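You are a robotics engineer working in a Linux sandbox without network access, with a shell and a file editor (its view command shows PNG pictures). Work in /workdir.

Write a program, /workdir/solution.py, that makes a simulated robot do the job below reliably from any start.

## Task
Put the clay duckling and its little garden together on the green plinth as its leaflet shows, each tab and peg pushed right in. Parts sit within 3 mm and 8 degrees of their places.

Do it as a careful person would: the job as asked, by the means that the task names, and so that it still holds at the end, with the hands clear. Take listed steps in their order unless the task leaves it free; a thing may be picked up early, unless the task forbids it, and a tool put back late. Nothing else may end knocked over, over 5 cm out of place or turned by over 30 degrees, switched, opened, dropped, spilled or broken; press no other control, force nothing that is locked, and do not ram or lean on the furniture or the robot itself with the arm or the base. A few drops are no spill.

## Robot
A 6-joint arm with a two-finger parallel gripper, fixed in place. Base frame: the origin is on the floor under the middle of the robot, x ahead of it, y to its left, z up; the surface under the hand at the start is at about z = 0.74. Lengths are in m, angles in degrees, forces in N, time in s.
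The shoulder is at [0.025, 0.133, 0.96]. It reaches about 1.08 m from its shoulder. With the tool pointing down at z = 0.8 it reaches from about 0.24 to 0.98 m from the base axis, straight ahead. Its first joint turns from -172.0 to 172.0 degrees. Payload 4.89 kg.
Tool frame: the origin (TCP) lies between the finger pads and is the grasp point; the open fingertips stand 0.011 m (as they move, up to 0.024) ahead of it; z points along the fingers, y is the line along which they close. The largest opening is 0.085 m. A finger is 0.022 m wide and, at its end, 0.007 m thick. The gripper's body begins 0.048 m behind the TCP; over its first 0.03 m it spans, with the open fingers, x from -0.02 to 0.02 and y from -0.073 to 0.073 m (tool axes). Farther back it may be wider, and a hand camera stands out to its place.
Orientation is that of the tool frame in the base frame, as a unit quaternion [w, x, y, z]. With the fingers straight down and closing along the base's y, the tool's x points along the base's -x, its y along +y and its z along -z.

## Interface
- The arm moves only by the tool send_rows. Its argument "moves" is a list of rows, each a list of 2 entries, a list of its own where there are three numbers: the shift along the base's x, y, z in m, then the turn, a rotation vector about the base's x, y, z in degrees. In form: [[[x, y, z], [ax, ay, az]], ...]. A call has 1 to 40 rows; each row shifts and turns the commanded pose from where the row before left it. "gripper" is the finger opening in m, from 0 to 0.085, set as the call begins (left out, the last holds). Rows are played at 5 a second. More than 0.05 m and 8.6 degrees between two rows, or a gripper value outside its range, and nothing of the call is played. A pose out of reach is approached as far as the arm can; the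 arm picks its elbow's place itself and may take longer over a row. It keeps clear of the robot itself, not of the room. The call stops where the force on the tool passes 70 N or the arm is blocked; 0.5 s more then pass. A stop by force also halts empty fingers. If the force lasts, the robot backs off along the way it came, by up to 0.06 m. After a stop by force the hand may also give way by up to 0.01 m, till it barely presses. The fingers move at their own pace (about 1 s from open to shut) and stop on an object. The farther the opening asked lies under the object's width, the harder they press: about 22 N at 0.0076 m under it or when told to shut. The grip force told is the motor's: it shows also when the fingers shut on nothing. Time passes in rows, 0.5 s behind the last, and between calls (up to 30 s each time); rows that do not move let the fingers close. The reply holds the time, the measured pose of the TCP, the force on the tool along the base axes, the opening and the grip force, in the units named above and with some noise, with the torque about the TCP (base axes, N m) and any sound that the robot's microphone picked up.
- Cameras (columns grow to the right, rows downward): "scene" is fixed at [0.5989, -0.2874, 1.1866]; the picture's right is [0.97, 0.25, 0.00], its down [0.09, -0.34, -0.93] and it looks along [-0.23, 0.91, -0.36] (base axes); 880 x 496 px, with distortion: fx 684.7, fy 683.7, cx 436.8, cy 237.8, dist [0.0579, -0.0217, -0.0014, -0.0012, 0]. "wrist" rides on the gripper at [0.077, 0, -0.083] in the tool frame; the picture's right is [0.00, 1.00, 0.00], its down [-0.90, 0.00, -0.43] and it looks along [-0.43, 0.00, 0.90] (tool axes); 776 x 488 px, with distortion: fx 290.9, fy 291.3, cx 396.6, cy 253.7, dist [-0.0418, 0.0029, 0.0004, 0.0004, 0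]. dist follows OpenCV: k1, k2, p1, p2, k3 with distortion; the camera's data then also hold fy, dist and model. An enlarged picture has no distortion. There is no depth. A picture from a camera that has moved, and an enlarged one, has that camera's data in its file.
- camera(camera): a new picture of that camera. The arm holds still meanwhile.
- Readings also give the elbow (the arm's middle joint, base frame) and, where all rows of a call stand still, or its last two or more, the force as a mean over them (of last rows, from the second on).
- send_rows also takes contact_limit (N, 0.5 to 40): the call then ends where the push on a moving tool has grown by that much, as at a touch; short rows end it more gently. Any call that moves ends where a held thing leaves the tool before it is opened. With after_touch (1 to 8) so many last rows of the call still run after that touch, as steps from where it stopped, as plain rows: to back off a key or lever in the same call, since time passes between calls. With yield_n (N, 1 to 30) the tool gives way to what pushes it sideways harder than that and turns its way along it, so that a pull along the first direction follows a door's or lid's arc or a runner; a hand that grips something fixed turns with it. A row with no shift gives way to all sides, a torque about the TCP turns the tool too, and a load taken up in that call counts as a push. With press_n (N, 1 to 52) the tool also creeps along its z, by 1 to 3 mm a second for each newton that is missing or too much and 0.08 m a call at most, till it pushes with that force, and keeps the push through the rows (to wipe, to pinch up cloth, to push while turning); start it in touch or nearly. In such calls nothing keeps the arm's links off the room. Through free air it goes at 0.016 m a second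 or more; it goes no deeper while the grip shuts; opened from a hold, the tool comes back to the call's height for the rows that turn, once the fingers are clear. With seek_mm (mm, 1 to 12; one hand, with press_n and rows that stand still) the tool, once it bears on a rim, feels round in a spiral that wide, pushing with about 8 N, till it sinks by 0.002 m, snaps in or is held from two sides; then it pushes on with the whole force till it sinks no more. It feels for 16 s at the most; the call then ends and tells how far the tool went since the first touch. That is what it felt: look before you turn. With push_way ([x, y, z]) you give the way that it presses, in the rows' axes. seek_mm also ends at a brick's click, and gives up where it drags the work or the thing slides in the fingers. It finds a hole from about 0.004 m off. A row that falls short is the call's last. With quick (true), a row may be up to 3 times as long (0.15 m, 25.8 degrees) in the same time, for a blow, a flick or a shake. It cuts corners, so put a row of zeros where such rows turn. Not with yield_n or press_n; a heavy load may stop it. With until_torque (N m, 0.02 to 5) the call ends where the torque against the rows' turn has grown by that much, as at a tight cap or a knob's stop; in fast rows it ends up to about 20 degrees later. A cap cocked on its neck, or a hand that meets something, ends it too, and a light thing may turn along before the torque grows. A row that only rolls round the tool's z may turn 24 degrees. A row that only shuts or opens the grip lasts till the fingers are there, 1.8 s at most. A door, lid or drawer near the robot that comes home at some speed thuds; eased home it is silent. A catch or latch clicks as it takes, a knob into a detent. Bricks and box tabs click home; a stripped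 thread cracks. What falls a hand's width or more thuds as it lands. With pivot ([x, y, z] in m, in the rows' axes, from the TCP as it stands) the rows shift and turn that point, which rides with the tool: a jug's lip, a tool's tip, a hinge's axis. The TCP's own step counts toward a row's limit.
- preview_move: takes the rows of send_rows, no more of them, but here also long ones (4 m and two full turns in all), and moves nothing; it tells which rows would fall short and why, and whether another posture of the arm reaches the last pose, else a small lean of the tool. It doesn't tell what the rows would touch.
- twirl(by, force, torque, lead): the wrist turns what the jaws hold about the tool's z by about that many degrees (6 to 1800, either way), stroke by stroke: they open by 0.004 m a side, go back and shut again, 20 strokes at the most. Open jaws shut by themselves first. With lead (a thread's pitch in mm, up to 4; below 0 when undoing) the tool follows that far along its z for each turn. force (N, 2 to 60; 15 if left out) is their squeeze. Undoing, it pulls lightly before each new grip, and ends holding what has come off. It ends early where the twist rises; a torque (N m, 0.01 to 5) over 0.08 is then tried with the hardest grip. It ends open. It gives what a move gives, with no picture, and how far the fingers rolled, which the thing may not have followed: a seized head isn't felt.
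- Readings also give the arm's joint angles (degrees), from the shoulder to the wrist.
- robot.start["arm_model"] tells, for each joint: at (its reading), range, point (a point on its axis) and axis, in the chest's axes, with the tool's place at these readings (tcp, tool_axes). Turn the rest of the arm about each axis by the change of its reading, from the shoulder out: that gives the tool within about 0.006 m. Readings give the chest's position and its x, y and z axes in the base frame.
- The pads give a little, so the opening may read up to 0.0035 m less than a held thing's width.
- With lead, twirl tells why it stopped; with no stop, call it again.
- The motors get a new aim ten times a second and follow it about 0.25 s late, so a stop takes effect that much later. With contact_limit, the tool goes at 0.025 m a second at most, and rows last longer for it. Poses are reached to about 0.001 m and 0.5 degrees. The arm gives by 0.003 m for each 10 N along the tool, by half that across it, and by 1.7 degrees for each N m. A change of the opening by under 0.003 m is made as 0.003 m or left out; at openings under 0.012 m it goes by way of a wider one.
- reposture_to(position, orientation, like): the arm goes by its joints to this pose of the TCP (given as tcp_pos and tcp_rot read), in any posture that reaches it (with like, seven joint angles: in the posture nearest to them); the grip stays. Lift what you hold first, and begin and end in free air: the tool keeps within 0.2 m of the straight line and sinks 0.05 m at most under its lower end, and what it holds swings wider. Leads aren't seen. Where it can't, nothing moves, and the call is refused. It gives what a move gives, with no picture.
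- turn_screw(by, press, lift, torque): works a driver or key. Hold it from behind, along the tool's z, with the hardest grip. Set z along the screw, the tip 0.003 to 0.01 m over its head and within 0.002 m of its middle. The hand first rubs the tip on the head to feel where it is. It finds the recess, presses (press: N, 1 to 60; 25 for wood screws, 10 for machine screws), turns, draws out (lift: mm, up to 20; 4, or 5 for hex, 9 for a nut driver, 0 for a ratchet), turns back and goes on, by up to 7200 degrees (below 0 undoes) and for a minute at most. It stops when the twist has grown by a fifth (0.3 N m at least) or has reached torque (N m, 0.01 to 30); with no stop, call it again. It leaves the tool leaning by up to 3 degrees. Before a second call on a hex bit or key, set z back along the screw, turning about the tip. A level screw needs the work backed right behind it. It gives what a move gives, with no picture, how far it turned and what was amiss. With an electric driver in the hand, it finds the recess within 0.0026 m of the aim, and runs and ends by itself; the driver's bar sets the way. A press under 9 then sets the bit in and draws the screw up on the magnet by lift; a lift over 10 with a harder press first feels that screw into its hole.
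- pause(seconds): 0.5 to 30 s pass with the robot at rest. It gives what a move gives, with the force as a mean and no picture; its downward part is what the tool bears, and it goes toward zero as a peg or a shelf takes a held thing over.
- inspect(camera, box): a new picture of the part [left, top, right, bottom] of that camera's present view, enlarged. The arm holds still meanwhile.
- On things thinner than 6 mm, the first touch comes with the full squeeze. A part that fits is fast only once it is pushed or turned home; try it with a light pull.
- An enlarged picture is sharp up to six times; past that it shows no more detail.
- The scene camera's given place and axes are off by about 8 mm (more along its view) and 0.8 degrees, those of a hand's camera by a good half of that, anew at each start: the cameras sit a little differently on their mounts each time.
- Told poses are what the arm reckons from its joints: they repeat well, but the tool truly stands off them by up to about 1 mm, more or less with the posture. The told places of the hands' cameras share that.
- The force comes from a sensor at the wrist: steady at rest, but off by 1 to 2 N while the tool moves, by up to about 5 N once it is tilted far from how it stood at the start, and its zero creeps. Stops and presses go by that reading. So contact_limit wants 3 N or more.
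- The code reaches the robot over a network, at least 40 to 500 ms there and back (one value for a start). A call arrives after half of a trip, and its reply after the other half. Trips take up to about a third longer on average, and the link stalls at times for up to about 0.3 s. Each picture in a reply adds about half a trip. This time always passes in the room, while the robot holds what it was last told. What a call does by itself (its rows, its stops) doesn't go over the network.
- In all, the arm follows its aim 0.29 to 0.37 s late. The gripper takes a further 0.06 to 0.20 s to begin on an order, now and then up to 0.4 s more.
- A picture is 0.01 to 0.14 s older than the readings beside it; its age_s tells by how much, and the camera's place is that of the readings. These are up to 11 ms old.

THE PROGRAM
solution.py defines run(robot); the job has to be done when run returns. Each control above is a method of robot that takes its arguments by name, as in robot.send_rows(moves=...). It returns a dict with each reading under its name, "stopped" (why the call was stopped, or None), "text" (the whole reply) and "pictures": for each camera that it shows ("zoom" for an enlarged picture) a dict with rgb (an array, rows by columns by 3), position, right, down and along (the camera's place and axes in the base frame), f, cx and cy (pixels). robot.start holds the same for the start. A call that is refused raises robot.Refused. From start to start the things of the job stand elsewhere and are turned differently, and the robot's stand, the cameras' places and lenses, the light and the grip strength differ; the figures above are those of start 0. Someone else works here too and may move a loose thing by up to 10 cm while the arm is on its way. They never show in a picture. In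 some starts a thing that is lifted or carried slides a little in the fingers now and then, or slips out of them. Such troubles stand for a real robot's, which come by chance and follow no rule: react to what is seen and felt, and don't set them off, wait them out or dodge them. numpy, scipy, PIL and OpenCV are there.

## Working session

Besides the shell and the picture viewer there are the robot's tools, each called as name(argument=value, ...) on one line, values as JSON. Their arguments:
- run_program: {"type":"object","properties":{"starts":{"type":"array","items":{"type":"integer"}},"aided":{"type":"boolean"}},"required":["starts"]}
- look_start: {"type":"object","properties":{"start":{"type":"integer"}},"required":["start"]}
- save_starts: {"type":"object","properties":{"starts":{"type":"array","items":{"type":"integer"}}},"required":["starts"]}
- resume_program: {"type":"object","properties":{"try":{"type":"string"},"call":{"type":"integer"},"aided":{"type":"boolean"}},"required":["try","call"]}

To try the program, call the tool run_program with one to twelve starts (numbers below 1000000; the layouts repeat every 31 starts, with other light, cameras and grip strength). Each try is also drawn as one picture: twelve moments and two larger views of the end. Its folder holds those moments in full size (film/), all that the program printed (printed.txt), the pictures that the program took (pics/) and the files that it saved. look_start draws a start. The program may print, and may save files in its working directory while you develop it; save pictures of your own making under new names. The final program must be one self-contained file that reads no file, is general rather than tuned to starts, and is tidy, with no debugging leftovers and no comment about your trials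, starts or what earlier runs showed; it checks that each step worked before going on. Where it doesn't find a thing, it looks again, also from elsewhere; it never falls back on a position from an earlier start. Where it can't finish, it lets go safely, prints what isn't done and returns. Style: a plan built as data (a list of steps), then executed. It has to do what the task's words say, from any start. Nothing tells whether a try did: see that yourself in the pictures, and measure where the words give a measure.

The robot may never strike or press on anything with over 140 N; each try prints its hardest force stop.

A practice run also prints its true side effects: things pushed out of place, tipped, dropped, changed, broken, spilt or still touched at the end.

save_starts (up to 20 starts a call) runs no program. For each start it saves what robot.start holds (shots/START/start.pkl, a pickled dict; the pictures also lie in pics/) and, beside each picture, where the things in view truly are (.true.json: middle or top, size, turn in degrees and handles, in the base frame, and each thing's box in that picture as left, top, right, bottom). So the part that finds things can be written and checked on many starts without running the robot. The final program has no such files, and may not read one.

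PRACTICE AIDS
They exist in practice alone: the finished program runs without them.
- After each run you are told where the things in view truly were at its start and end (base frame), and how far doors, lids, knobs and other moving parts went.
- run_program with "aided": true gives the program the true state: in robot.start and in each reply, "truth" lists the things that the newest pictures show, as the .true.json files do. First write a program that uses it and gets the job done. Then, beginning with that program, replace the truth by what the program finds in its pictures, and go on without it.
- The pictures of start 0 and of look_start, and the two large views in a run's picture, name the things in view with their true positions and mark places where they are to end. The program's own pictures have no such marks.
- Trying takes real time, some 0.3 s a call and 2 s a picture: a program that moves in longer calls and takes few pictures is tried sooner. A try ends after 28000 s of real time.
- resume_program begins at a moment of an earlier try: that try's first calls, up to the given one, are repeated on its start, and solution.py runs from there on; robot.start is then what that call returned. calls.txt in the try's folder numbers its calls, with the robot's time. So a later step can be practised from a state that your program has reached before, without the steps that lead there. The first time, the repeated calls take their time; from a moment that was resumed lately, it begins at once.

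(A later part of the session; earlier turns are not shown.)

```bash
cd /workdir && cat src/j_grasp.py src/f_kin.py; cat /tmp/d.py; cat /tmp/q4.py; cat dev/cfg.py
```

```text
# ---------------------------------------------------------------- choosing a grip

# The tool's pose in the part's frame, the width gripped, how much wider the fingers come, the part's goal.
Grasp = namedtuple('Grasp', 'pose width slack goal cost')
PAD, STANDOFF, HOVER, APPROACH = 11 * MM, 35 * MM, 7 * MM, 20 * MM
SQUEEZE, LETTING_GO = 11 * MM, 4.5 * MM


def short_of(value, enough, scale):
    return (np.maximum(enough - value, 0) / scale) ** 2


def pinches(thing, points, rough=False):
    """Tool poses in the part's frame that pinch these points across level lines or its own axis; widths and costs.

    A rough pinch closes over the part's middle, however askew the points are that it meets.
    """
    ring, down = heading(np.arange(0, 360, 7.5)), -thing.pose[2, :3]
    axes = ring if abs(down[2]) > 0.996 else np.vstack([ring, ring @ thing.pose[:3, :3]])
    reach = axes @ points.T
    weights = [np.exp((side - side.max(1)[:, None]) / (0.3 * MM)) for side in (-reach, reach)]
    contacts = np.stack([w @ points / w.sum(1)[:, None] for w in weights], 1)
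    skew = np.degrees(np.arccos(np.clip((unit(contacts[:, 1] - contacts[:, 0]) * axes).sum(1), -1, 1)))
    wobble = (skew / 14) ** 2 if rough else np.where(skew < 20, (skew / 12) ** 2 + (skew / 13) ** 4, np.inf)
    if rough:
        middle = thing.part.shape.middle
        contacts = middle + ((contacts - middle) * axes[:, None]).sum(2, keepdims=True) * axes[:, None]
    usable = np.flatnonzero((wobble < np.inf) & (abs(axes @ down) < 0.6))
    k, lean, across, deep = map(np.ravel, np.meshgrid(usable, np.radians(np.arange(-67.5, 68, 7.5)),
                                                      np.array([-7.6, -6.4, -4, 0, 4, 6.4, 7.6]) * MM,
                                                      np.array([1.6, 2.4, 3.2, 4.3, 6, 10]) * MM))
    y, width, middle = axes[k], np.ptp(reach, axis=1)[k], contacts[k].mean(1)
    level = unit(np.cross(y, down))
    z = np.cos(lean)[:, None] * np.cross(level, y) + np.sin(lean)[:, None] * level
    x, half = np.cross(y, z), contacts[k, 1] - middle
    ahead = deep + abs((half * z).sum(1))
    margins = np.array([deep, PAD - abs(across) - abs((half * x).sum(1))])
    cost = short_of(margins, 6 * MM, 1.8 * MM).sum(0) + wobble[k] * (1 + short_of(margins, 4 * MM, 1.5 * MM).sum(0))
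    cost += (y @ down / 0.25) ** 2 + 10 * abs(across)
    firm = (margins[1] > 2 * MM) & (margins.sum(0) > 6 * MM)
    origins = middle + z * (ahead - fingertip(width))[:, None] - x * across[:, None]
    return frames(y[firm], z[firm], origins[firm]), width[firm], cost[firm]


def makeshifts(thing):
    """Pinches that only serve to move the part: by its stem, or anyhow over its middle."""
    kinds = [pinches(thing, stem) for stem in thing.part.stems] + [pinches(thing, thing.part.shape.points, True)]
    G, width, cost = map(np.concatenate, zip(*kinds))
    return G, width, cost + 3


def misgivings(G, part, spurned):
    """The cost of pinches for being like those that went wrong before."""
    cost = np.zeros(len(G))
    for old in spurned:
        unlike = np.inf
        for S in part.turns @ old:
            turned = 2 - abs(G[:, :3, 1] @ S[:3, 1]) - G[:, :3, 2] @ S[:3, 2]
            unlike = np.minimum(unlike, turned / 0.2 + ((G[:, :3, 3] - S[:3, 3]) ** 2).sum(1) / (12 * MM) ** 2)
        cost += 3 * np.exp(-unlike)
    return cost


def awkwardness(T):
    """The cost of tool poses for their lean and for joints near their ends."""
    spare = spare_range(joints_for(T))
    return np.where(spare > 3, 1.2 * (1 + T[:, 2, 2]) + short_of(spare, 15, 8), np.inf)


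def tightness(gap):
    return np.where(gap > 0.4 * MM, short_of(gap, 3.5 * MM, 2 * MM), np.inf)


def picks(thing, pinched, obstacles, spurned=()):
    """Those of the pinches that can take the thing from where it lies: poses, widths, slacks and costs."""
    G, width, cost = pinched
    T = thing.pose @ G
    rows = np.flatnonzero(hand_bottom(T, width) > obstacles.level)
    G, T, width = G[rows], T[rows], width[rows]
    cost = cost[rows] + np.maximum(awkwardness(T), awkwardness(T @ shift(-STANDOFF * Z)))
    tight = np.full((2, len(T)), np.inf)
    slacks = np.array([4.5, 9]) * MM
    own = Obstacles(0, [], [moved(np.pad(thing.part.spots[0][:150], ((0, 0), (0, 1))), thing.pose)])
    rows = np.flatnonzero(cost < np.inf)
    for k, slack in enumerate(slacks):
        tight[k, rows] = tightness(obstacles.gap(T[rows], width[rows], slack, STANDOFF)) + 0.7 * (k == 0)
        rows = rows[tight[k, rows] < np.inf]
    cost = cost + tight.min(0) + misgivings(G, thing.part, spurned)
    rows = np.flatnonzero(cost < np.inf)
    rows = rows[own.gap(T[rows], width[rows], 0, STANDOFF) > -0.8 * MM]
    return G[rows], width[rows], slacks[tight.argmin(0)[rows]], cost[rows]


def best_grasp(picked, goals, surcharges, depth, obstacles, allowance=0.0):
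    """The cheapest of the picks for putting the part at one of the goals, coming from so far out along its z."""
    G, width, slack, cost = picked
    best, surcharges = Grasp(None, 0, 0, None, np.inf), np.broadcast_to(surcharges, len(goals))
    kinds = np.unique(goals[:, 2].round(5), axis=0, return_inverse=True)[1]
    for alike in sorted((np.flatnonzero(kinds == k) for k in set(kinds)), key=lambda j: surcharges[j].min()):
        if not len(G) or surcharges[alike].min() + cost.min() > best.cost:
            break
        low = tightness(hand_bottom(goals[alike[0]] @ G, width, LETTING_GO) - obstacles.level + allowance)
        usable = np.flatnonzero(cost + low + surcharges[alike].min() < best.cost)
        bounds = np.array([(cost + low)[usable] + surcharges[j] + awkwardness(goals[j] @ G[usable]) for j in alike])
        order = np.argsort(bounds, axis=None)[:min((bounds < best.cost).sum(), 40000)]
        for start in range(0, len(order), 400):
            j, k = np.unravel_index(order[start:start + 400], bounds.shape)
            total, j, k = bounds[j, k], alike[j], usable[k]
            if total[0] + 0.1 > best.cost:
                break
            total += tightness(obstacles.gap(goals[j] @ G[k], width[k], LETTING_GO, STANDOFF) + allowance) - low[k]
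            free = total < np.inf
            before, farther = ((goals[j] @ shift((depth + way) * Z) @ G[k])[free] for way in (HOVER, APPROACH))
            total[free] += tightness(obstacles.gap(before, width[k][free]) + allowance - 1.5 * MM)
            total[free] += 0.3 * awkwardness(farther)
            if total.min() < best.cost:
                j, k = j[total.argmin()], k[total.argmin()]
                best = Grasp(G[k], width[k], slack[k], goals[j], total.min())
    return None if best.pose is None else best


def raking_pose(thing, way, obstacles, chance):
    """The tool's pose that sets the shut fingertips far back on the part to draw it that way, and its cost."""
    points, ahead = apply(thing.pose, thing.part.spots[0]), unit(way)
    crest = np.average(points, 0, np.exp((points[:, 2] - TABLE) / MM))
    rear = ((crest - points) @ ahead).max() + 4 * MM
    lean, azimuth, spin, short = map(np.ravel, np.meshgrid(np.radians([1, 15, 27, 33, 39, 46, 53]), range(0, 360, 15),
                                                           range(0, 360, 90), np.arange(0, rear + 6 * MM, MM)))
    z = heading(azimuth) * np.sin(lean)[:, None] - np.outer(np.cos(lean), Z)
    T = frames(heading(azimuth + spin), z, 0 * z)
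    edge = fingertip(0) * z - np.einsum('nij,nj->ni', T[:, :3, :2], np.sign(T[:, 2, :2].round(3)) * [PAD, 7 * MM])
    T[:, :3, 3] = [*crest[:2], max(crest[2] - 6 * MM, TABLE + 4 * MM)] - np.outer(rear - short, ahead) - edge
    cost = short / (1.5 * MM) + awkwardness(T) + chance.random(len(T))
    for share in (0, 0.5, 1):
        free = cost < np.inf
        cost[free] += tightness(obstacles.gap(shift(share * way) @ T[free], 0)) / 2
    return T[cost.argmin()], cost.min()


# ---------------------------------------------------------------- the arm's reach

SHOULDER = np.array([0.06, 0, 0.96])
UPPER_ARM, FOREARM, SIDE_STEP, WRIST_STEP, HAND = 0.425, 0.392, 0.134, 0.1, 0.242
JOINT_RANGE = np.array([[-102, 160], [-14, 100], [14, 150], [-30, 220], [24, 142], [-170, 170]])
LENS = pose(np.array([[0, -0.9025, -0.4308], [1, 0, 0], [0, -0.4308, 0.9025]]), [0.077, 0, -0.083])


def joints_for(T):
    """The six joint angles (degrees) for tool poses, elbow up; not a number where out of reach."""
    R = T[..., :3, :3]
    w = T[..., :3, 3] - HAND * R[..., 2] - SHOULDER
    radius = np.maximum(np.hypot(w[..., 0], w[..., 1]), 0.2)
    pan = np.arctan2(w[..., 1], w[..., 0]) - np.arcsin(SIDE_STEP / radius)
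    out = np.stack([np.cos(pan), np.sin(pan), 0 * pan], -1)
    pitch = np.arctan2(-(R[..., 2] * out).sum(-1), -R[..., 2, 2])
    swing = np.arccos(np.clip((R[..., 2] * np.cross(Z, out)).sum(-1), -1, 1))
    step = out * np.cos(pitch)[..., None] - Z * np.sin(pitch)[..., None]
    roll = np.arctan2((R[..., 1] * step).sum(-1), -(R[..., 0] * step).sum(-1))
    w = w - WRIST_STEP * step
    far, high = (w * out).sum(-1), w[..., 2]
    bend = (far ** 2 + high ** 2 - UPPER_ARM ** 2 - FOREARM ** 2) / (2 * UPPER_ARM * FOREARM)
    elbow = np.arccos(np.where(abs(bend) < 1, bend, np.nan))
    lift = np.arctan2(far, high) - np.arctan2(FOREARM * np.sin(elbow), UPPER_ARM + FOREARM * bend)
    return np.degrees(np.stack([pan, lift, elbow, lift + elbow - pitch, swing, roll], -1))


def spare_range(q):
    """The least distance of any joint from the end of its range (degrees); negative if past it."""
    return np.nan_to_num(np.minimum(q - JOINT_RANGE[:, 0], JOINT_RANGE[:, 1] - q).min(-1), nan=-99)


def posture(q):
    """For rows of joint angles: the tool's poses, and the arm as chains of points from the elbow out."""
    _, lift, elbow, wrist, swing, roll = np.radians(q).T[:, :, None]
    out = heading(q[:, 0])
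    side, pitch = np.cross(Z, out), lift + elbow - wrist
    step = out * np.cos(pitch) - Z * np.sin(pitch)
    z = side * np.cos(swing) - np.sin(swing) * (out * np.sin(pitch) + Z * np.cos(pitch))
    x = -step * np.cos(roll) - np.cross(z, step) * np.sin(roll)
    chain = np.cumsum(np.stack([SHOULDER + UPPER_ARM * (out * np.sin(lift) + Z * np.cos(lift)),
                                FOREARM * (out * np.sin(lift + elbow) + Z * np.cos(lift + elbow)),
                                SIDE_STEP * side, WRIST_STEP * step], 1), axis=1)
    return frames(np.cross(z, x), z, chain[:, -1] + HAND * z), chain


def fingertip(opening):
    """How far the fingertips stand ahead of the tool's origin."""
    return np.sqrt(0.0575 ** 2 - (opening / 2 - 0.0057) ** 2) - 0.033


def hand_boxes(opening, tip):
    """The hand's half on the +y side as boxes (low and high corners) in the tool frame, for each opening."""
    fixed = np.array([[[-11, 0, -38], [11, 7, 0]], [[-8, 0, -40], [8, 12.5, -8]], [[-16, 0, -62], [16, 26, -37]],
                      [[-21, -3, -70], [21, 36, -50]], [[-22, 0, -95], [22, 52, -62]], [[-22, 0, -70], [22, 22, -46]],
                      [[-61, 0, -128], [-32, 21, -78]], [[-22, 0, -105], [22, 67, -72]]]) * MM
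    sideways, ahead = np.array([[1, 1, 1, 1, 0.55, 0, 0, 0.2], [1, 1, 1, 1, 0, 0, 0, 0]])[:, :, None, None]
    boxes = fixed + np.multiply.outer(opening / 2, sideways * Y) + np.multiply.outer(tip, ahead * Z)
    boxes[..., 4:, 0, 1] = 0
    return boxes


def corners(boxes):
    """The corners of the boxes and of their mirror images on the -y side."""
    ends = np.array(list(itertools.product((0, 1), repeat=3)))
    points = boxes[..., ends, [0, 1, 2]]
    return np.concatenate([points, points * [1, -1, 1]], axis=-3)


# (x, y, z, radius) in the tool frame: the camera and its bracket, then the wrist
HAND_BALLS = np.array([[83, 0, -96, 27], [52, 0, -112, 15], [0, 0, -118, 47], [0, 0, -145, 48], [0, 0, -180, 54],
                       [0, 0, -212, 58]]) * MM


def hand_bottom(T, opening, slack=0.0):
    """The height of the hand's lowest point at each tool pose."""
    up = T[:, 2, :3].copy()
    up[:, 1] = -abs(up[:, 1])
    lows = np.empty(len(T))
    for rows in np.array_split(np.arange(len(T)), len(T) // 4000 + 1):
        boxes = hand_boxes(opening[rows] + slack, fingertip(opening[rows]))
        lows[rows] = (boxes * up[rows, None, None]).min(2).sum(-1).min(1)
    return T[:, 2, 3] + np.minimum(lows, (up @ HAND_BALLS[:, :3].T - HAND_BALLS[:, 3]).min(1))


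# (weights of the chain's four points, radius)
ARM_BALLS = np.array([[1, 0, 0, 0, 0.09], [0.7, 0.3, 0, 0, 0.07], [0.45, 0.55, 0, 0, 0.065], [0.22, 0.78, 0, 0, 0.06],
                      [0, 1.1, -0.1, 0, 0.075], [0, 0.5, 0.5, 0, 0.06], [0, 0, 1, 0, 0.078], [0, 0, 0.5, 0.5, 0.06],
                      [0, 0, 0, 1, 0.078]])
import sys; sys.path.insert(0,'/workdir/dev')
from rr import *
R=Run('019_start41',False)
for n in (93,125):
    w=R.at(n); t=max([t for t in w.loose if t.part is FOOT],key=lambda t:t.middle[1]); print(t.middle,np.hypot(*t.middle[:2]),apply(inv(w.mat.pose),t.middle),apply(inv(w.leaflet.pose),t.middle))
    ob=w.obstacles([t])
    for name,p in (('pinch',pinches(t,t.part.grip)),('make',makeshifts(t))):
        G,wd,c=p; T=t.pose@G; hb=hand_bottom(T,wd)>ob.level; sp=spare_range(joints_for(T)); aw=np.maximum(awkwardness(T),awkwardness(T@shift(-STANDOFF*Z)))
        ok=hb&np.isfinite(aw); print(name,len(G),hb.sum(),(hb&(sp>-5)).sum(),(hb&(sp>3)).sum(),ok.sum(),(ob.gap(T[ok],wd[ok],4.5*MM,STANDOFF)>0).sum() if ok.any() else 0,len(picks(t,p,ob)[0]))
    for lean in (30,38,45,52,60,67,75):
        az=np.arange(0,360,5.); z=heading(az)*np.sin(np.radians(lean))-np.cos(np.radians(lean))*Z
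        T=frames(np.cross(z,Z),z,t.middle-0.015*z); T=np.concatenate([T,T@turn(Z,180)]); q=joints_for(T); k=spare_range(q).argmax(); print(lean,spare_range(q)[k].round(1),q[k],(spare_range(q)>3).sum())
print(R.start['arm_model'])
exec(open('/tmp/q.py').read().split("if __name__")[0])
for d,name,ns in (('017_start4','tulip',(223,297,659)),('017_start5','left wing',(395,592))):
    R=Run(d,False); st=[s for s in PLAN if s.name==name][0]
    for n in ns:
        w=R.at(n); M=w.mat.pose
        t=min([t for t in w.loose if t.part is st.part],key=lambda t:apply(inv(M),t.middle)[0])
        G=w.grasp_for(t,st); print(d,n,desc(t,G))
        if G: T=inv(M)@t.pose@G.pose; print('    z',T[:3,2],'y',T[:3,1],'gap',w.obstacles([t]).gap((t.pose@G.pose)[None],G.width,G.slack,STANDOFF)*1000, 'tip',apply(G.pose,fingertip(G.width)*Z)*1000)
        sk=w.stroke_for(t)
        if sk:
            T=inv(M)@sk[0]; c=apply(T,np.array([[x,y,fingertip(0)/MM] for x in(-11,11) for y in (-7,7)])*MM); p=apply(inv(M)@t.pose,t.part.spots[0]); cr=np.average(p,0,np.exp(p[:,2]/MM))
            print('    rake z',T[:3,2],'y',T[:3,1],'way',M[:3,:3].T@sk[1]*1000,'low corner',c[c[:,2].argsort()[:2]].mean(0)*1000,'crest',cr*1000)
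R=Run('017_start7',False); w=R.at(361)
print(w.held, [s[:2] for s in R.states[-2:]])
```

```bash
cd /workdir && cat src/i_shop.py src/g_room.py src/h_arm.py
```

```text
# ---------------------------------------------------------------- the workplace as the robot knows it

def gaze(target, directions, distance, rights):
    """Tool poses whose camera sees the target from those directions, a little above the fingers."""
    own = frames(Y, LENS[:3, :3] @ [0, -0.18, 1], LENS[:3, 3])
    return frames(rights, -directions, target + directions * distance) @ inv(own)


class Workplace:
    """Keeps track of where everything is, moves the arm through it and looks at it.

    The hold is the held part's pose in the tool frame; done has the part of each finished step by the step's name.
    The more setbacks there have been in a step, the more the places to look from are varied.
    """
    SURVEY = [(0.26, -0.17), (0.26, 0.09), (0.02, 0.09), (-0.21, 0.11), (-0.21, -0.16), (0.02, -0.17)]
    HUB = np.array([0.08, -0.28, 0])

    def __init__(self, robot):
        self.robot, self.arm = robot, Arm(robot)
        self.mounts, self.gains = {'wrist': np.eye(4), 'scene': np.eye(4)}, {'wrist': 1.0, 'scene': 1.0}
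        self.scene_pose = View(robot.start['pictures']['scene']).told
        self.mat = self.leaflet = self.plinth = self.held = self.hold = None
        self.blocks, self.loose, self.done = [], [], {}
        self.calibrated, self.outdated, self.setbacks = False, True, 0
        self.chance = np.random.default_rng(0)

    @property
    def built(self):
        return list(self.done.values())

    def on_mat(self, xs, ys, zs=(0,)):
        """The points of a grid that is given in the mat's frame."""
        return apply(self.mat.pose, np.array([*itertools.product(xs, ys, zs)]))

    def carried(self):
        """The held part, where it is now."""
        self.held.pose = self.arm.pose @ self.hold
        return self.held

    # ------------------------------------------------------------ moving

    def obstacles(self, but=()):
        """All that stands in the way but those things; till the plinth is found, the table counts as covered."""
        boxes = [(self.mat.pose, *corners) for corners in FURNITURE]
        balls = [rim(T, low * [1, 1, 0], high * [0.6, 1, 1], 0.015) for T, low, high in boxes[2:4]]
        if self.plinth is None:
            boxes += [(self.mat.pose, np.array([-1, -0.35, -1]), np.array([1, 1, 0.13])),
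                      (self.mat.pose, np.array([-0.25, 0.2, -1]), np.array([1, 1, 0.28]))]
            return Obstacles(TABLE, boxes, balls)
        sheet = (self.leaflet.pose, np.array([-0.212, -0.003, -0.01]), np.array([0.212, 0.12, 0.303]))
        slabs = [(t.pose, t.part.shape.corners[0].min(0), t.part.shape.corners[0].max(0) - BRUSH * Z)
                 for t in [self.plinth, *self.blocks]]
        post = np.array([[x, 10, z, 4.6] for x in (-2.2, 2.2) for z in range(24, POST_TOP - 1, 5)]) * MM
        balls += [rim(sheet[0] @ turn(X, 90), [-0.212, -0.01, -0.1], [0.212, 0.303, 0.003], 0.012)]
        balls += [rim(*slab, 0.006) for slab in slabs] + [moved(post, self.plinth.pose)]
        balls += [moved(t.part.beads + [0, 0, 0, 0 if t.near else MM], t.pose)
                  for t in self.built + self.loose if t not in but]
        return Obstacles(TABLE - BRUSH, boxes + [sheet] + slabs, balls)

    def held_beads(self):
        return None if self.held is None else moved(self.held.part.beads, self.hold)

    def go(self, T, opening=None):
        """Takes the tool to a pose by a free path, with the fingers set on the way."""
        widest = max(self.arm.opening, opening or 0)
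        path = route(self.arm.aim, T, self.obstacles(), apply(self.mat.pose, self.HUB), widest, self.held_beads())
        if path is None:
            raise Setback('there is no free path')
        self.arm.play(path, **({} if opening is None else {'gripper': opening}))

    # ------------------------------------------------------------ looking

    def hand(self):
        """The hand and the arm behind it, as a thing that blocks the sight."""
        opening, chain = self.arm.opening, posture(np.nan_to_num(joints_for(self.arm.pose[None])))[1][0]
        links = zip(apply(inv(self.arm.pose), ARM_BALLS[:, :4] @ chain) / MM, ARM_BALLS[:, 4] / MM)
        pieces = [*corners(hand_boxes(opening - 1.5 * MM, fingertip(opening) + MM)) / MM,
                  prism((80, 80, -330), (80, 80, -95)), *[blob(centre, radius, 30) for centre, radius in links]]
        return Thing(Part('hand', 'dark', [('dark', piece) for piece in pieces]), self.arm.pose)

    def picture(self, camera, point=None, half=None):
        """A new view; given a point, enlarged to show half a picture's height (m) round it."""
        start = self.robot.start['pictures'][camera]
        size = np.array(start['rgb'].shape[1::-1])
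        low, high = np.zeros(2), size
        if point is not None:
            told = self.arm.pose @ LENS if camera == 'wrist' else self.scene_pose
            local = apply(inv(told @ self.mounts[camera]), point)
            extent = np.clip(half / local[2] * start['f'] * size / size[1], size / 14, size / 2)
            middle = np.clip(local[:2] / local[2] * start['f'] + [start['cx'], start['cy']], extent, size - extent)
            low, high = middle - extent, middle + extent
        box = np.clip([low, high], 0, size).round(1).ravel().tolist()
        picture = self.robot.inspect(camera=camera, box=box)['pictures']['zoom']
        view = View(picture, self.mounts[camera], self.gains[camera], (0.3 if camera == 'wrist' else 0.8) * MM)
        view.hand = self.hand()
        if self.held is not None:
            self.carried()
        self.screen([view])
        return view

    def screen(self, views):
        """Tells the views what may hide things, and which of their pixels show open ground."""
        fixed = [t for t in [self.leaflet, self.plinth, *self.blocks, self.held] if t is not None]
        for view in views:
            view.screens = [view.hand, *fixed, *self.built, *self.loose]
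            if self.leaflet is not None:
                pixels = np.stack(np.meshgrid(*[np.arange(1.5, n, 4) for n in view.size]), -1)
                floor = view.on_level(pixels, TABLE).reshape(-1, 3)
                free = box_gap(apply(inv(self.mat.pose), floor), *WORK_AREA) < 0
                for thing in [view.hand, self.leaflet, *self.built, *self.loose]:
                    free[free] = ~thing.hides(view.eye, floor[free])
                free = cv2.erode(free.reshape(pixels.shape[:2]).astype(np.uint8), np.ones((3, 3)))
                view.ground = cv2.resize(free, tuple(view.size), interpolation=cv2.INTER_NEAREST) > 0

    def view_from_near(self, target, distance, half=None, tilt=20, others=(), but=None, turned=False):
        """Goes where the hand's camera sees the target well and unlike the other views, and takes a picture."""
        tilts, azimuths, rolls = map(np.ravel, np.meshgrid([1, 12, 24, 36, 48], range(0, 360, 24), range(0, 360, 24)))
        directions = heading(azimuths) * np.sin(np.radians(tilts))[:, None] + np.outer(np.cos(np.radians(tilts)), Z)
        T = gaze(target, directions, distance, heading(rolls))
        q = joints_for(T)
        gap = self.obstacles().gap(T, 0.085, held=self.held_beads())
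        cost = abs(tilts - tilt) / 40 + np.nan_to_num(abs(q - joints_for(self.arm.aim)).max(1)) / 200
        cost += np.where((gap > 12 * MM) & (spare_range(q) > 4), 0, 100) + np.maximum(1 - spare_range(q) / 15, 0)
        cost += self.chance.random(len(T)) * min(self.setbacks, 5) * 0.4
        for view in others:
            cost += 2.5 * np.maximum(1 - np.degrees(np.arccos(directions @ unit(view.eye - target) * 0.999)) / 48, 0)
            cost += turned * np.maximum(T[:, :3, 1] @ view.pose[:3, 0], 0) * 3
        if self.plinth is not None:
            ring = target + 12 * MM * np.vstack([heading(np.arange(0, 360, 60)), 0 * Z])
            for direction in np.unique(directions, axis=0):
                eye = target + distance * direction
                behind = ring - np.outer((ring[:, 2] - TABLE) / direction[2], direction) + (ring - target) / 1.5
                bad = self.leaflet.hides(eye, behind) | (box_gap(apply(inv(self.mat.pose), behind), *WORK_AREA) > 0)
                hidden = np.any([t.hides(eye, ring) for t in [self.leaflet, self.plinth, *self.blocks, *self.built,
                                                             *self.loose] if t is not but], axis=0)
                cost[(directions == direction).all(1)] += 2 * hidden.mean() + 1.5 * bad.mean()
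        if cost.min() >= 100:
            raise Setback('no place to look from')
        self.go(T[cost.argmin()], None if self.held else 0.085)
        return self.picture('wrist', None if half is None else target, half)

    def find_mat(self):
        """Finds the mat from where the arm stands, then again from above it."""
        def seen_in(views, cell):
            mat = locate(MAT, views, np.zeros(3), 1.3, cell)
            if mat.score > 0.12:
                self.mat = Thing(MAT, mat.pose @ turn(Z, 180 * (mat.pose[:3, 1] @ mat.pose[:3, 3] < 0)))
            return mat.score > 0.12

        for _ in range(4):
            if seen_in([self.picture('scene'), self.picture('wrist')], 8 * MM):
                above = [self.view_from_near(apply(self.mat.pose, np.array([0.05, -0.05, 0])), 0.44, tilt=0)]
                self.balance('wrist', above)
                if seen_in(above, 6 * MM):
                    return fit([self.mat], [UPRIGHT], above, (20, 12, 8, 5, 3))
            else:
                at = self.arm.aim[:3, 3]
                self.arm.line(shift(0.04 * Z - 0.15 * at * [1, 1, 0]) @ turn(Z, 20, at) @ self.arm.aim)
        raise Setback('the mat is not to be seen')

    def balance(self, camera, views):
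        """Sets a camera's colours by the bare wood in front of the mat."""
        wood = self.on_mat(np.arange(-0.28, 0.5, 0.02), (-0.2, -0.26, -0.32))
        pixels = [view.project(wood) for view in views]
        samples = np.vstack([view.colours(at[None])[0][view.shows(at)] for view, at in zip(views, pixels)])
        samples = samples[likeness(hue_of(samples), PAINT_NAMES.index('wood')) > 0.3]
        if len(samples) > 20:
            light = samples.sum(1)
            gain = WOOD / np.median(samples / light[:, None], 0) / np.median(light)
            self.gains[camera] *= gain
            for view in views:
                view.rgb *= gain

    def find_fixtures(self, views):
        """Finds the mat, the leaflet, the blocks and the plinth."""
        fit([self.mat], [UPRIGHT], views, (30, 20, 10, 5, 3, 2))
        guesses = [Thing(LEAFLET, self.mat.pose @ shift([x, 0.165, 0]) @ LEAN) for x in np.arange(-0.02, 0.24, 0.03)]
        for guess in guesses:
            fit([guess], [(30, 2, 2)], views[:4], (20, 14, 9, 5, 3))
        self.leaflet = max(guesses, key=lambda guess: guess.score)
        self.screen(views)
        blocks = [locate(block, views, self.mat.middle - 0.1 * self.mat.pose[:3, 0], 0.36, 4 * MM) for block in BLOCKS]
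        self.blocks = blocks
        plinth = locate(PLINTH, views, self.mat.middle, 0.4, 4 * MM)
        guesses = [Thing(PLINTH, plinth.pose @ turn(Z, a)) for a in (0, 180)]
        if BODY.name in self.done:
            guesses = [min(guesses, key=lambda guess: turn_between(guess.pose, self.plinth.pose))]
        for view in views:
            view.screens = [view.hand, self.leaflet]
        for guess in blocks + guesses:
            fit([guess], [UPRIGHT], views, (8, 5, 3, 2, 1.5))
        plinth = max(guesses, key=lambda guess: guess.score)
        if plinth.score < 0.3:
            raise Setback('the plinth is not to be seen')
        self.plinth = self.plinth or plinth
        self.move(self.plinth, plinth.pose)
        self.screen(views)

    def move(self, fixture, T):
        """Notes a new pose of a block, or of the plinth with all that is built on it."""
        change = T @ inv(fixture.pose)
        for thing in [fixture, *self.built] if fixture is self.plinth else [fixture]:
            thing.pose = change @ thing.pose

    def follow(self, fixture, views):
        """Brings the pose of the plinth or a block up to date; tells whether the views show it near where it was."""
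        noted, trials = fixture.pose, []
        starts = [(0 * X, (1.5, 0.05, 1), ())] + [(way, (6, 0.05, 4), (8, 6)) for way in (X, -X, Y, -Y)]
        for way, leeway, farther in starts:
            fixture.pose = noted @ shift(6 * MM * way)
            fit([fixture], [leeway], views, (*farther, 4, 3, 2, 1.2, 0.8))
            trials.append((fixture.score * (0.9 if farther else 1), fixture.pose))
            if trials[0][0] > 0.7:
                break
        fixture.pose, (fixture.score, found) = noted, max(trials, key=lambda trial: trial[0])
        if fixture.score > 0.5:
            self.move(fixture, found)
        return fixture.score > 0.5

    def calibrate(self, views):
        """Corrects the mounts of both cameras against the plinth and the other fixtures."""
        near = []
        for _ in range(4):
            near.append(self.view_from_near(self.plinth.middle - 0.03 * Z, 0.3, 0.1, 30, near, self.plinth, True))
        fixtures = [self.plinth, self.mat, *self.blocks]
        fit(fixtures, [(10, 0.1, 2)] * len(fixtures), views + near, (10, 7, 5, 3, 2, 1.5, 1, 0.8), mount=(6, 0.6, 0.6))
        self.mounts['wrist'] = near[0].mount
        scene = [self.picture('scene')]
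        self.balance('scene', scene)
        fit([self.mat], [STILL], scene, (45, 35, 25, 18, 12, 8), mount=(10, 0.8, 0.8))
        self.mounts['scene'] = scene[0].mount
        scene.append(self.picture('scene', self.plinth.middle, 0.1))
        fit(fixtures, [STILL] * len(fixtures), scene, (10, 7, 5, 3, 2, 1.5, 1), mount=(8, 0.5, 0.5))
        self.mounts['scene'] = scene[0].mount

    def survey(self):
        """Looks over the whole table from above and notes everything on it anew."""
        if not self.calibrated:
            self.find_mat()
        jitter = self.chance.uniform(-0.015, 0.015, (len(self.SURVEY), 2)) * min(self.setbacks, 4)
        places = np.pad(self.SURVEY + jitter, ((0, 0), (0, 1)))
        views = [self.view_from_near(place, 0.36, tilt=0) for place in apply(self.mat.pose, places)]
        self.loose = []
        if not self.calibrated:
            self.balance('wrist', views)
        self.find_fixtures(views)
        if not self.calibrated:
            self.take_stock(views, self.mat.middle, 1.0, 2)
            self.calibrate(views)
            self.calibrated, self.loose = True, []
        self.take_stock(views, self.mat.middle, 1.0, 4)
        self.outdated = False

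    def take_stock(self, views, centre, radius, tries):
        """Finds and lists the loose parts within a radius of a point; those that the views can't show stay as noted."""
        def showing(point):
            usable = [v for v in views if v.shows(v.project(point), 12) and not v.screened(point[None])[0]]
            return sorted(usable, key=lambda v: np.linalg.norm((v.eye - point)[:2]))[:3]

        def landing(view, pixel):
            low, high = (view.on_level(pixel, TABLE + height) for height in (14 * MM, 33 * MM))
            return high if any(t.hides(view.eye, low[None])[0] for t in [self.plinth, *self.blocks]) else low

        def add(paint, point, guesses=()):
            seen = showing(point)
            thing = identify(paint, seen, point, tries, guesses) if seen else None
            if thing is None:
                return
            thing.near = len(seen) > 1 and max(pixel_size(v, point) for v in seen) < 0.5 * MM
            if thing.score > (0.3 if thing.near else 0.2) and not any(
                    other.part.shape.depth(apply(inv(other.pose), thing.middle[None]))[0] < 0
                    for other in self.loose + self.built):
                found.append(thing)
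                self.loose.append(thing)
                self.screen(views)

        former, found = [t for t in self.loose if np.linalg.norm((t.middle - centre)[:2]) < radius], []
        self.loose = [t for t in self.loose if t not in former]
        self.screen(views)
        for thing in sorted(former, key=lambda t: -t.part.shape.radius):
            if len(showing(thing.middle)) < 2:
                self.loose.append(thing)
                self.screen(views)
            else:
                add(thing.part.paint, thing.middle, [thing])
        for paint in dict.fromkeys(part.paint for part in sorted(LOOSE_PARTS, key=lambda p: -p.shape.radius)):
            tried = []
            while True:
                spots = [(area * pixel_size(view, point) ** 2 * view.rays(at)[2] ** 2, point) for view in views
                         for at, area in blots(view, paint) for point in [landing(view, at)]
                         if np.linalg.norm((point - centre)[:2]) < radius
                         and all(np.linalg.norm(point - other) > 8 * MM for other in tried)]
                if not spots:
                    break
                tried.append(max(spots, key=lambda spot: spot[0])[1])
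                add(paint, tried[-1])
            due = sum(step.part.paint == paint and step.name not in self.done for step in PLAN)
            surplus = sorted((t for t in self.loose if t.part.paint == paint), key=lambda t: -t.score)[due:]
            self.loose = [t for t in self.loose if t not in surplus or t.score > 0.45]
        return [t for t in found if t in self.loose]

    def examine(self, thing):
        """Near views of a thing from different sides, with the fixtures in them brought up to date."""
        views = []
        for _ in range(4 if thing.part.ball else 2):
            views.append(self.view_from_near(thing.middle, 0.21, 0.075, 24, views, thing))
        for fixture in [self.plinth, *self.blocks]:
            if fixture.part.shape.depth(apply(inv(fixture.pose), thing.middle[None]))[0] < 0.05:
                self.follow(fixture, views)
        return views

    def find(self, part, point):
        """The loose part of that kind nearest to a point, freshly seen from near."""
        suspects = [t for t in self.loose if t.part is part or (self.setbacks and t.part.paint == part.paint)]
        for suspect in sorted(suspects, key=lambda t: (t.part is not part, np.linalg.norm(t.middle - point))):
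            for _ in range(3):
                noted = suspect.middle
                views = self.examine(suspect)
                found = [t for t in self.take_stock(views, noted, 0.06, 20) if t.part is part and t.score > 0.42]
                if not found:
                    break
                suspect = min(found, key=lambda t: np.linalg.norm(t.middle - noted))
                if np.linalg.norm(suspect.middle - noted) < 0.02:
                    if part.ball:
                        swivel(suspect, views, 2 * MM)
                    return suspect
        self.outdated = True
        raise Setback(f'no {part.name} is to be seen')


# ---------------------------------------------------------------- what stands in the way

BRUSH = 1.3 * MM  # flat tops count as lower by this, since the fingertips may brush them


def box_gap(points, low, high):
    """How far points lie outside a box (negative inside)."""
    x, y, z = (np.maximum(low[..., k] - points[..., k], points[..., k] - high[..., k]) for k in range(3))
    outside = np.sqrt(np.maximum(x, 0) ** 2 + np.maximum(y, 0) ** 2 + np.maximum(z, 0) ** 2)
    return outside + np.minimum(np.maximum(np.maximum(x, y), z), 0)


def moved(balls, T):
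    centres = apply(T, balls[:, :3])
    return np.concatenate([centres, np.broadcast_to(balls[:, 3:], (*centres.shape[:-1], 1))], -1)


def rim(T, low, high, spacing):
    """Balls of no size along the upper and the upright edges of a box."""
    top = np.array([[low[0], low[1], high[2]], [high[0], low[1], high[2]], high, [low[0], high[1], high[2]]])
    lines = list(zip(top, np.roll(top, 1, 0))) + [(p, [p[0], p[1], low[2]]) for p in top]
    points = np.vstack([np.linspace(a, b, int(np.linalg.norm(b - a) / spacing) + 1, endpoint=False) for a, b in lines])
    return np.c_[apply(T, points), np.zeros(len(points))]


class Obstacles:
    """Boxes (pose, low corner, high corner) and balls above a level, and how far the robot keeps from them."""
    FAR = 25 * MM

    def __init__(self, level, boxes, balls):
        self.level, self.balls = level, np.vstack(balls)
        self.boxes = [(inv(T), low, high) for T, low, high in boxes]

    def near(self, points, reach):
        """The balls that may lie within reach of any of the points."""
        low, high = points.reshape(-1, 3).min(0), points.reshape(-1, 3).max(0)
        return self.balls[box_gap(self.balls[:, :3], low, high) < reach + self.balls[:, 3] + self.FAR]

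    def room(self, points):
        """How far points lie from all but the level."""
        gaps = [box_gap(apply(back, points), low, high) for back, low, high in self.boxes]
        return np.min([*gaps, (cdist(points, self.balls[:, :3]) - self.balls[:, 3]).min(1)], 0)

    def from_boxes(self, points, radii=0):
        gap = np.minimum((points[..., 2] - radii).min(1) - self.level, self.FAR)
        for back, low, high in self.boxes:
            gap = np.minimum(gap, (box_gap(apply(back, points), low, high) - radii).min(1))
        return gap

    def from_balls(self, balls):
        """The least gap for each row of balls."""
        gap = self.from_boxes(balls[..., :3], balls[..., 3])
        for ball in balls.swapaxes(0, 1):
            others = self.near(ball[:, :3], ball[:, 3].max())
            if len(others):
                gap = np.minimum(gap, (cdist(ball[:, :3], others[:, :3]) - others[:, 3]).min(1) - ball[:, 3])
        return gap

    def gap(self, T, opening, slack=0.0, sweep=0.0, held=None, overreach=0.0):
        """The least gap round the robot at each tool pose; negative where it collides or doesn't reach.

        The fingers stand wider by the slack, the hand is swept back along its z, and held balls ride with it.
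        """
        opening, q = np.broadcast_to(opening, len(T)), joints_for(T)
        gap = np.where(spare_range(q) > -overreach, hand_bottom(T, opening, slack) - self.level, -1)
        free = np.flatnonzero(gap > 0)
        for rows in (free[k:k + 300] for k in range(0, len(free), 300)):
            boxes = hand_boxes(opening[rows] + slack, fingertip(opening[rows]))
            boxes[..., 0, 2] -= sweep
            points = apply(T[rows], corners(boxes).reshape(len(rows), -1, 3))
            arm = ARM_BALLS[:, :4] @ posture(q[rows])[1]
            balls = [moved(HAND_BALLS, T[rows]), np.dstack([arm, np.tile(ARM_BALLS[:, 4], (len(rows), 1))])]
            balls += [] if held is None else [moved(held, T[rows])]
            least = np.minimum(self.from_boxes(points), self.from_balls(np.hstack(balls)))
            for k in range(boxes.shape[1]):
                others = self.near(points.reshape(len(rows), 2, -1, 8, 3)[:, :, k], 0)
                if len(others):
                    local = apply(inv(T[rows]), others[:, :3]).astype(np.float32)
                    local[..., 1] = abs(local[..., 1])
                    low, high = boxes[:, k, :, None].astype(np.float32).swapaxes(0, 1)
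                    least = np.minimum(least, (box_gap(local, low, high) - others[:, 3]).min(1))
            gap[rows] = least
        return gap


# ---------------------------------------------------------------- moving the arm

class Setback(Exception):
    """Something didn't go as planned; the step is begun anew."""


def straight(A, B, stride):
    """The poses along a straight line from A to B, without A."""
    turning = rotvec(B[:3, :3] @ A[:3, :3].T)
    count = int(max(np.linalg.norm((B - A)[:3, 3]) / stride, np.degrees(np.linalg.norm(turning)) / 7.5) + 0.999)
    return [pose(Rotation.from_rotvec(turning * t).as_matrix() @ A[:3, :3], (A + t * (B - A))[:3, 3])
            for t in np.linspace(0, 1, max(count, 1) + 1)[1:]]


def swung(A, B):
    """The poses from A to B, without A, with all joints turning evenly."""
    ends = joints_for(np.array([A, B]))
    fine = posture(np.linspace(*ends, 60))[0]
    turning = Rotation.from_matrix(fine[1:, :3, :3] @ fine[:-1, :3, :3].swapaxes(1, 2)).magnitude()
    effort = np.maximum(np.linalg.norm(np.diff(fine[:, :3, 3], axis=0), axis=1) / 0.04, np.degrees(turning) / 7.8)
    shares = np.interp(np.linspace(0, effort.sum(), int(effort.sum()) + 2), np.r_[0, np.cumsum(effort)],
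                       np.linspace(0, 1, 60))
    return list(posture(ends[0] + np.outer(shares, ends[1] - ends[0]))[0][1:-1]) + [B]


def route(A, B, obstacles, hub, opening, held=None):
    """A path from A to B that keeps clear of the obstacles: up and toward the hub, across, and down."""
    def via(T, height, pull):
        at = T[:3, 3] + pull * (hub - T[:3, 3]) * [1, 1, 0]
        return pose(T[:3, :3], [at[0], at[1], max(at[2], obstacles.level + height)])

    if np.isnan(joints_for(B)).any():
        return None
    overreach = 2 + max(-spare_range(joints_for(np.array([A, B]))).min(), 0)
    ends = obstacles.gap(np.array([A, B]), opening, held=held, overreach=overreach)
    best, choice = -6 * MM, None
    options = sorted(itertools.product((0.11, 0.15, 0.19, 0.24, 0.31), (0, 0.15, 0.4, 0.9), (0, 0.15, 0.4, 0.9)),
                     key=lambda o: o[0] + 0.2 * (o[1] + o[2]))
    for height, pull_out, pull_in in options:
        first, second = via(A, height, pull_out), via(B, height, pull_in)
        if spare_range(joints_for(np.array([first, second]))).min() < max(1.9 - overreach, -90):
            continue
        path = straight(A, first, 0.025) + swung(first, second) + [second] + straight(second, B, 0.025)
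        poses = np.array([A] + path)
        poses = np.array([T for a, b in zip(poses, poses[1:]) for T in straight(a, b, 0.014)])
        from_ends = cdist(poses[:, :3, 3], [A[:3, 3], B[:3, 3]])
        needed = np.minimum(14 * MM, (ends + 0.1 * from_ends).min(1) - 1.5 * MM)
        gaps = obstacles.gap(poses, opening, held=held, overreach=overreach)
        low = (poses[:, 2, 3] < obstacles.level + 0.085) & (from_ends.min(1) > 0.09)
        spare = (gaps - needed).min() - 4 * MM * low.any()
        if spare >= 0:
            return path
        if spare > best and gaps.min() > min(ends.min() - MM, 2 * MM):
            best, choice = spare, path
    return choice


class Arm:
    """Plays paths on the robot.  The aim is the pose last commanded, the pose the one last read,
    and the tare the force that was read in free air.
    """

    def __init__(self, robot):
        self.robot = robot
        self.read(robot.start)
        self.aim, self.tare = self.pose, self.force

    def read(self, reply):
        self.pose = pose(Rotation.from_quat(np.roll(reply['tcp_rot'], -1)).as_matrix(), reply['tcp_pos'])
        self.force, self.opening = np.array(reply.get('mean force', reply['force'])), reply['opening']

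    def play(self, path, touching=False, **options):
        """Follows the poses and comes to rest.  A contact limit ends it at a touch; any other stop is a setback."""
        path = [self.aim] + list(path) + [path[-1]] * 2
        rows = [[(b - a)[:3, 3].tolist(), np.degrees(rotvec(b[:3, :3] @ a[:3, :3].T)).tolist()]
                for a, b in zip(path, path[1:])]
        for k in range(0, len(rows), 40):
            reply = self.robot.send_rows(moves=rows[k:k + 40], **options)
            self.read(reply)
            stop = reply['stopped'] or ('out of reach' if 'out of reach' in reply['text'] else None)
            if stop:
                self.aim = self.pose
                if 'contact_limit' in options and 'as much as was asked' in stop:
                    return
                raise Setback(f"the arm was stopped ({stop.split(';')[0]})")
        self.aim = path[-1]
        if not touching:
            error = rotvec(self.pose @ inv(self.aim))
            self.aim = pose(Rotation.from_rotvec(0.3 * error).as_matrix() @ self.aim[:3, :3],
                            (0.7 * self.aim + 0.3 * self.pose)[:3, 3])

    def line(self, T, stride=0.02, **options):
        self.play(straight(self.aim, T, stride), **options)

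    def move_by(self, way, stride=0.02, **options):
        self.line(shift(way) @ self.aim, stride, **options)

    def grip(self, opening):
        self.read(self.robot.send_rows(moves=[[[0, 0, 0], [0, 0, 0]]], gripper=float(np.clip(opening, 0, 0.085))))

    def feel(self, direction, way, limit, stride=1.5 * MM):
        """Moves in short steps, yielding sideways, till the push reaches the limit (N); tells how far it went."""
        start, gone = self.pose[:3, 3], 0
        for _ in range(int(3 * way / stride) + 6):
            force = self.force - self.tare
            push, gone = -force @ direction, (self.pose[:3, 3] - start) @ direction
            side = force + push * direction
            if gone > way - 0.2 * MM or (push > limit and np.linalg.norm(side) < 0.4 * push):
                break
            ahead = min(stride, way - gone, max(limit + 1.5 - push, 0) * 0.3 * MM) * (np.linalg.norm(side) < 3)
            self.move_by(ahead * direction + 0.12 * MM * side, touching=True)
        return gone
```

```bash
cd /workdir && cat dev/rr.py dev/ed.py dev/build.py; cat /tmp/q.py; cat dev/takes.py
```

```text
# offline access to a recorded run: R=Run('012_start0'); w=R.at(n) builder with the state of the last checkpoint <= n, arm as at call n; R.view(w,n)
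import sys,time,json; sys.path.insert(0,'/workdir/dev')
from tools import *
import mock
g=loadall(); globals().update(g); np.set_printoptions(precision=2,suppress=True,linewidth=200)
_m=open('/workdir/dev/main.py').read(); exec(_m[_m.index('_P = '):_m.index('def vs_truth')])
class Run:
    def __init__(s,d,pics=True):
        s.calls={}; s.states=[]; n=0; first=True
        for r in records(d):
            if r[0]=='start': s.start=r[2]; continue
            if r[0]=='state':
                s.states.append((r[2][0],r[1],r[2][1]))
                if first: n=r[2][0]
                continue
            n+=1; first=False
            if not pics: r[2].pop('pictures',None)
            s.calls[n]=r
    def at(s,n):
        m=mock.Mock(0); m.start=s.start; w=Builder(m); undump(w,([x for x in s.states if x[0]<=n] or s.states[:1])[-1][2]); s.arm(w,n); return w
    def arm(s,w,n):
        k=[k for k in s.calls if k<=n and 'tcp_pos' in s.calls[k][2]]
        if k: w.arm.read(s.calls[max(k)][2]); w.arm.aim=w.arm.pose
    def view(s,w,n):
        s.arm(w,n); cam=s.calls[n][1]['camera']; keep=w.robot.__dict__.get('inspect'); w.robot.inspect=lambda **k:s.calls[n][2]
        return w.picture(cam)
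    def truth(s,n): return s.calls[n][2].get('truth')
def sub(p,*pairs):
    p=p if p.startswith('/') else '/workdir/src/'+p; s=open(p).read()
    for a,b in zip(pairs[::2],pairs[1::2]):
        assert s.count(a)==1,(p,a,s.count(a)); s=s.replace(a,b)
    open(p,'w').write(s)
def between(p,a,b,new):
    p=p if p.startswith('/') else '/workdir/src/'+p; s=open(p).read(); i=s.index(a); j=s.index(b,i+1) if b else len(s)
    open(p,'w').write(s[:i]+new+s[j:])
import sys,glob,os
# build.py [extra files...] : concatenates src/*.py (up to the given prefix with -u X) and extras into solution.py
a=sys.argv[1:]; upto='~'
if a and a[0]=='-u': upto=a[1]+'~'; a=a[2:]
fs=[f for f in sorted(glob.glob('/workdir/src/*.py')) if os.path.basename(f)<upto]+a
open('/workdir/solution.py','w').write(''.join(open(f).read() for f in fs))
import sys,resource; sys.path.insert(0,'/workdir/dev')
from rr import *
def desc(x,G):
    if G is None: return None
    return f"{x.part.name} cost {G.cost:.1f} w{G.width*1000:.0f} lean {angle((x.pose@G.pose)[:3,2],-Z):.0f}>{angle((G.goal@G.pose)[:3,2],-Z):.0f} goal t{angle(G.goal[:3,2],Z):.0f} low {(lowest(Thing(x.part,G.goal))-TABLE)*1000:.0f} spare {(hand_bottom((x.pose@G.pose)[None],np.array([G.width]),G.slack)[0]-TABLE)*1000:.1f} y{G.pose[:3,1]}"
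if __name__=='__main__':
  for d in sys.argv[1].split(','):
    R=Run(d,False); w=R.at([s for s in R.states if s[2]['plinth']][0][0]); del R; print('==',d,len(w.loose))
    for t in w.loose: t.near=True
    for st in PLAN:
        c=sorted([t for t in w.loose if t.part is st.part and t.score>.3],key=lambda t:np.linalg.norm(t.middle-w.goals(st)[0][:3,3]))
        if c:
            x=c[0]; t0=time.time()
            try: y,G,sk=w.choose(x,st)
            except Setback: y,G=x,None
            if G is None or y is not x or G.cost>float(sys.argv[2]): print(st.name,round(angle(x.pose[:3,2],Z)),'r%.0f'%np.degrees(np.arcsin(x.pose[2,0])),(apply(inv(w.mat.pose),x.middle)*1000).round(),'OTHER' if y is not x else '',desc(y,G),round(time.time()-t0,1),flush=True)
            w.loose.remove(x)
        else: print(st.name,'MISSING')
        b=Thing(st.part,w.goals(st)[0]); b.near=True; w.done[st.name]=b
  print('rss',resource.getrusage(0).ru_maxrss//1000)
# takes.py RUNS-glob part : every grasp of that part with its outcome
import sys,re,glob
for d in sorted(glob.glob('/workdir/runs/'+sys.argv[1])):
    L=open(d+'/log.txt').read().split('== attempt')
    for a in L:
        f=re.search(r'#(\d+) t\d+ find \S+ (\w+) s(\S+) t(\S+) y\S+( r\S+)?',a); gs=re.findall(r'grasp_for \S+ (\w+) (cost.*)',a)
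        if not f or not gs or not re.search(sys.argv[2],gs[-1][0]): continue
        p=re.search(r'PRINT [^:]*: (.*)',a); sh=re.findall(r'see_hold \S+ (\w+) .* r\[(.*?)\]',a)
        rot=[round(sum(float(x)**2 for x in s[1].split())**.5) for s in sh]
        print(d[-11:].split('/')[-1],f[1],gs[-1][0],'t'+f[4],f[5] or '',re.sub(r' +',' ',gs[-1][1]).replace('goal ',''),rot,'**'+p[1][-28:] if p else '')
```

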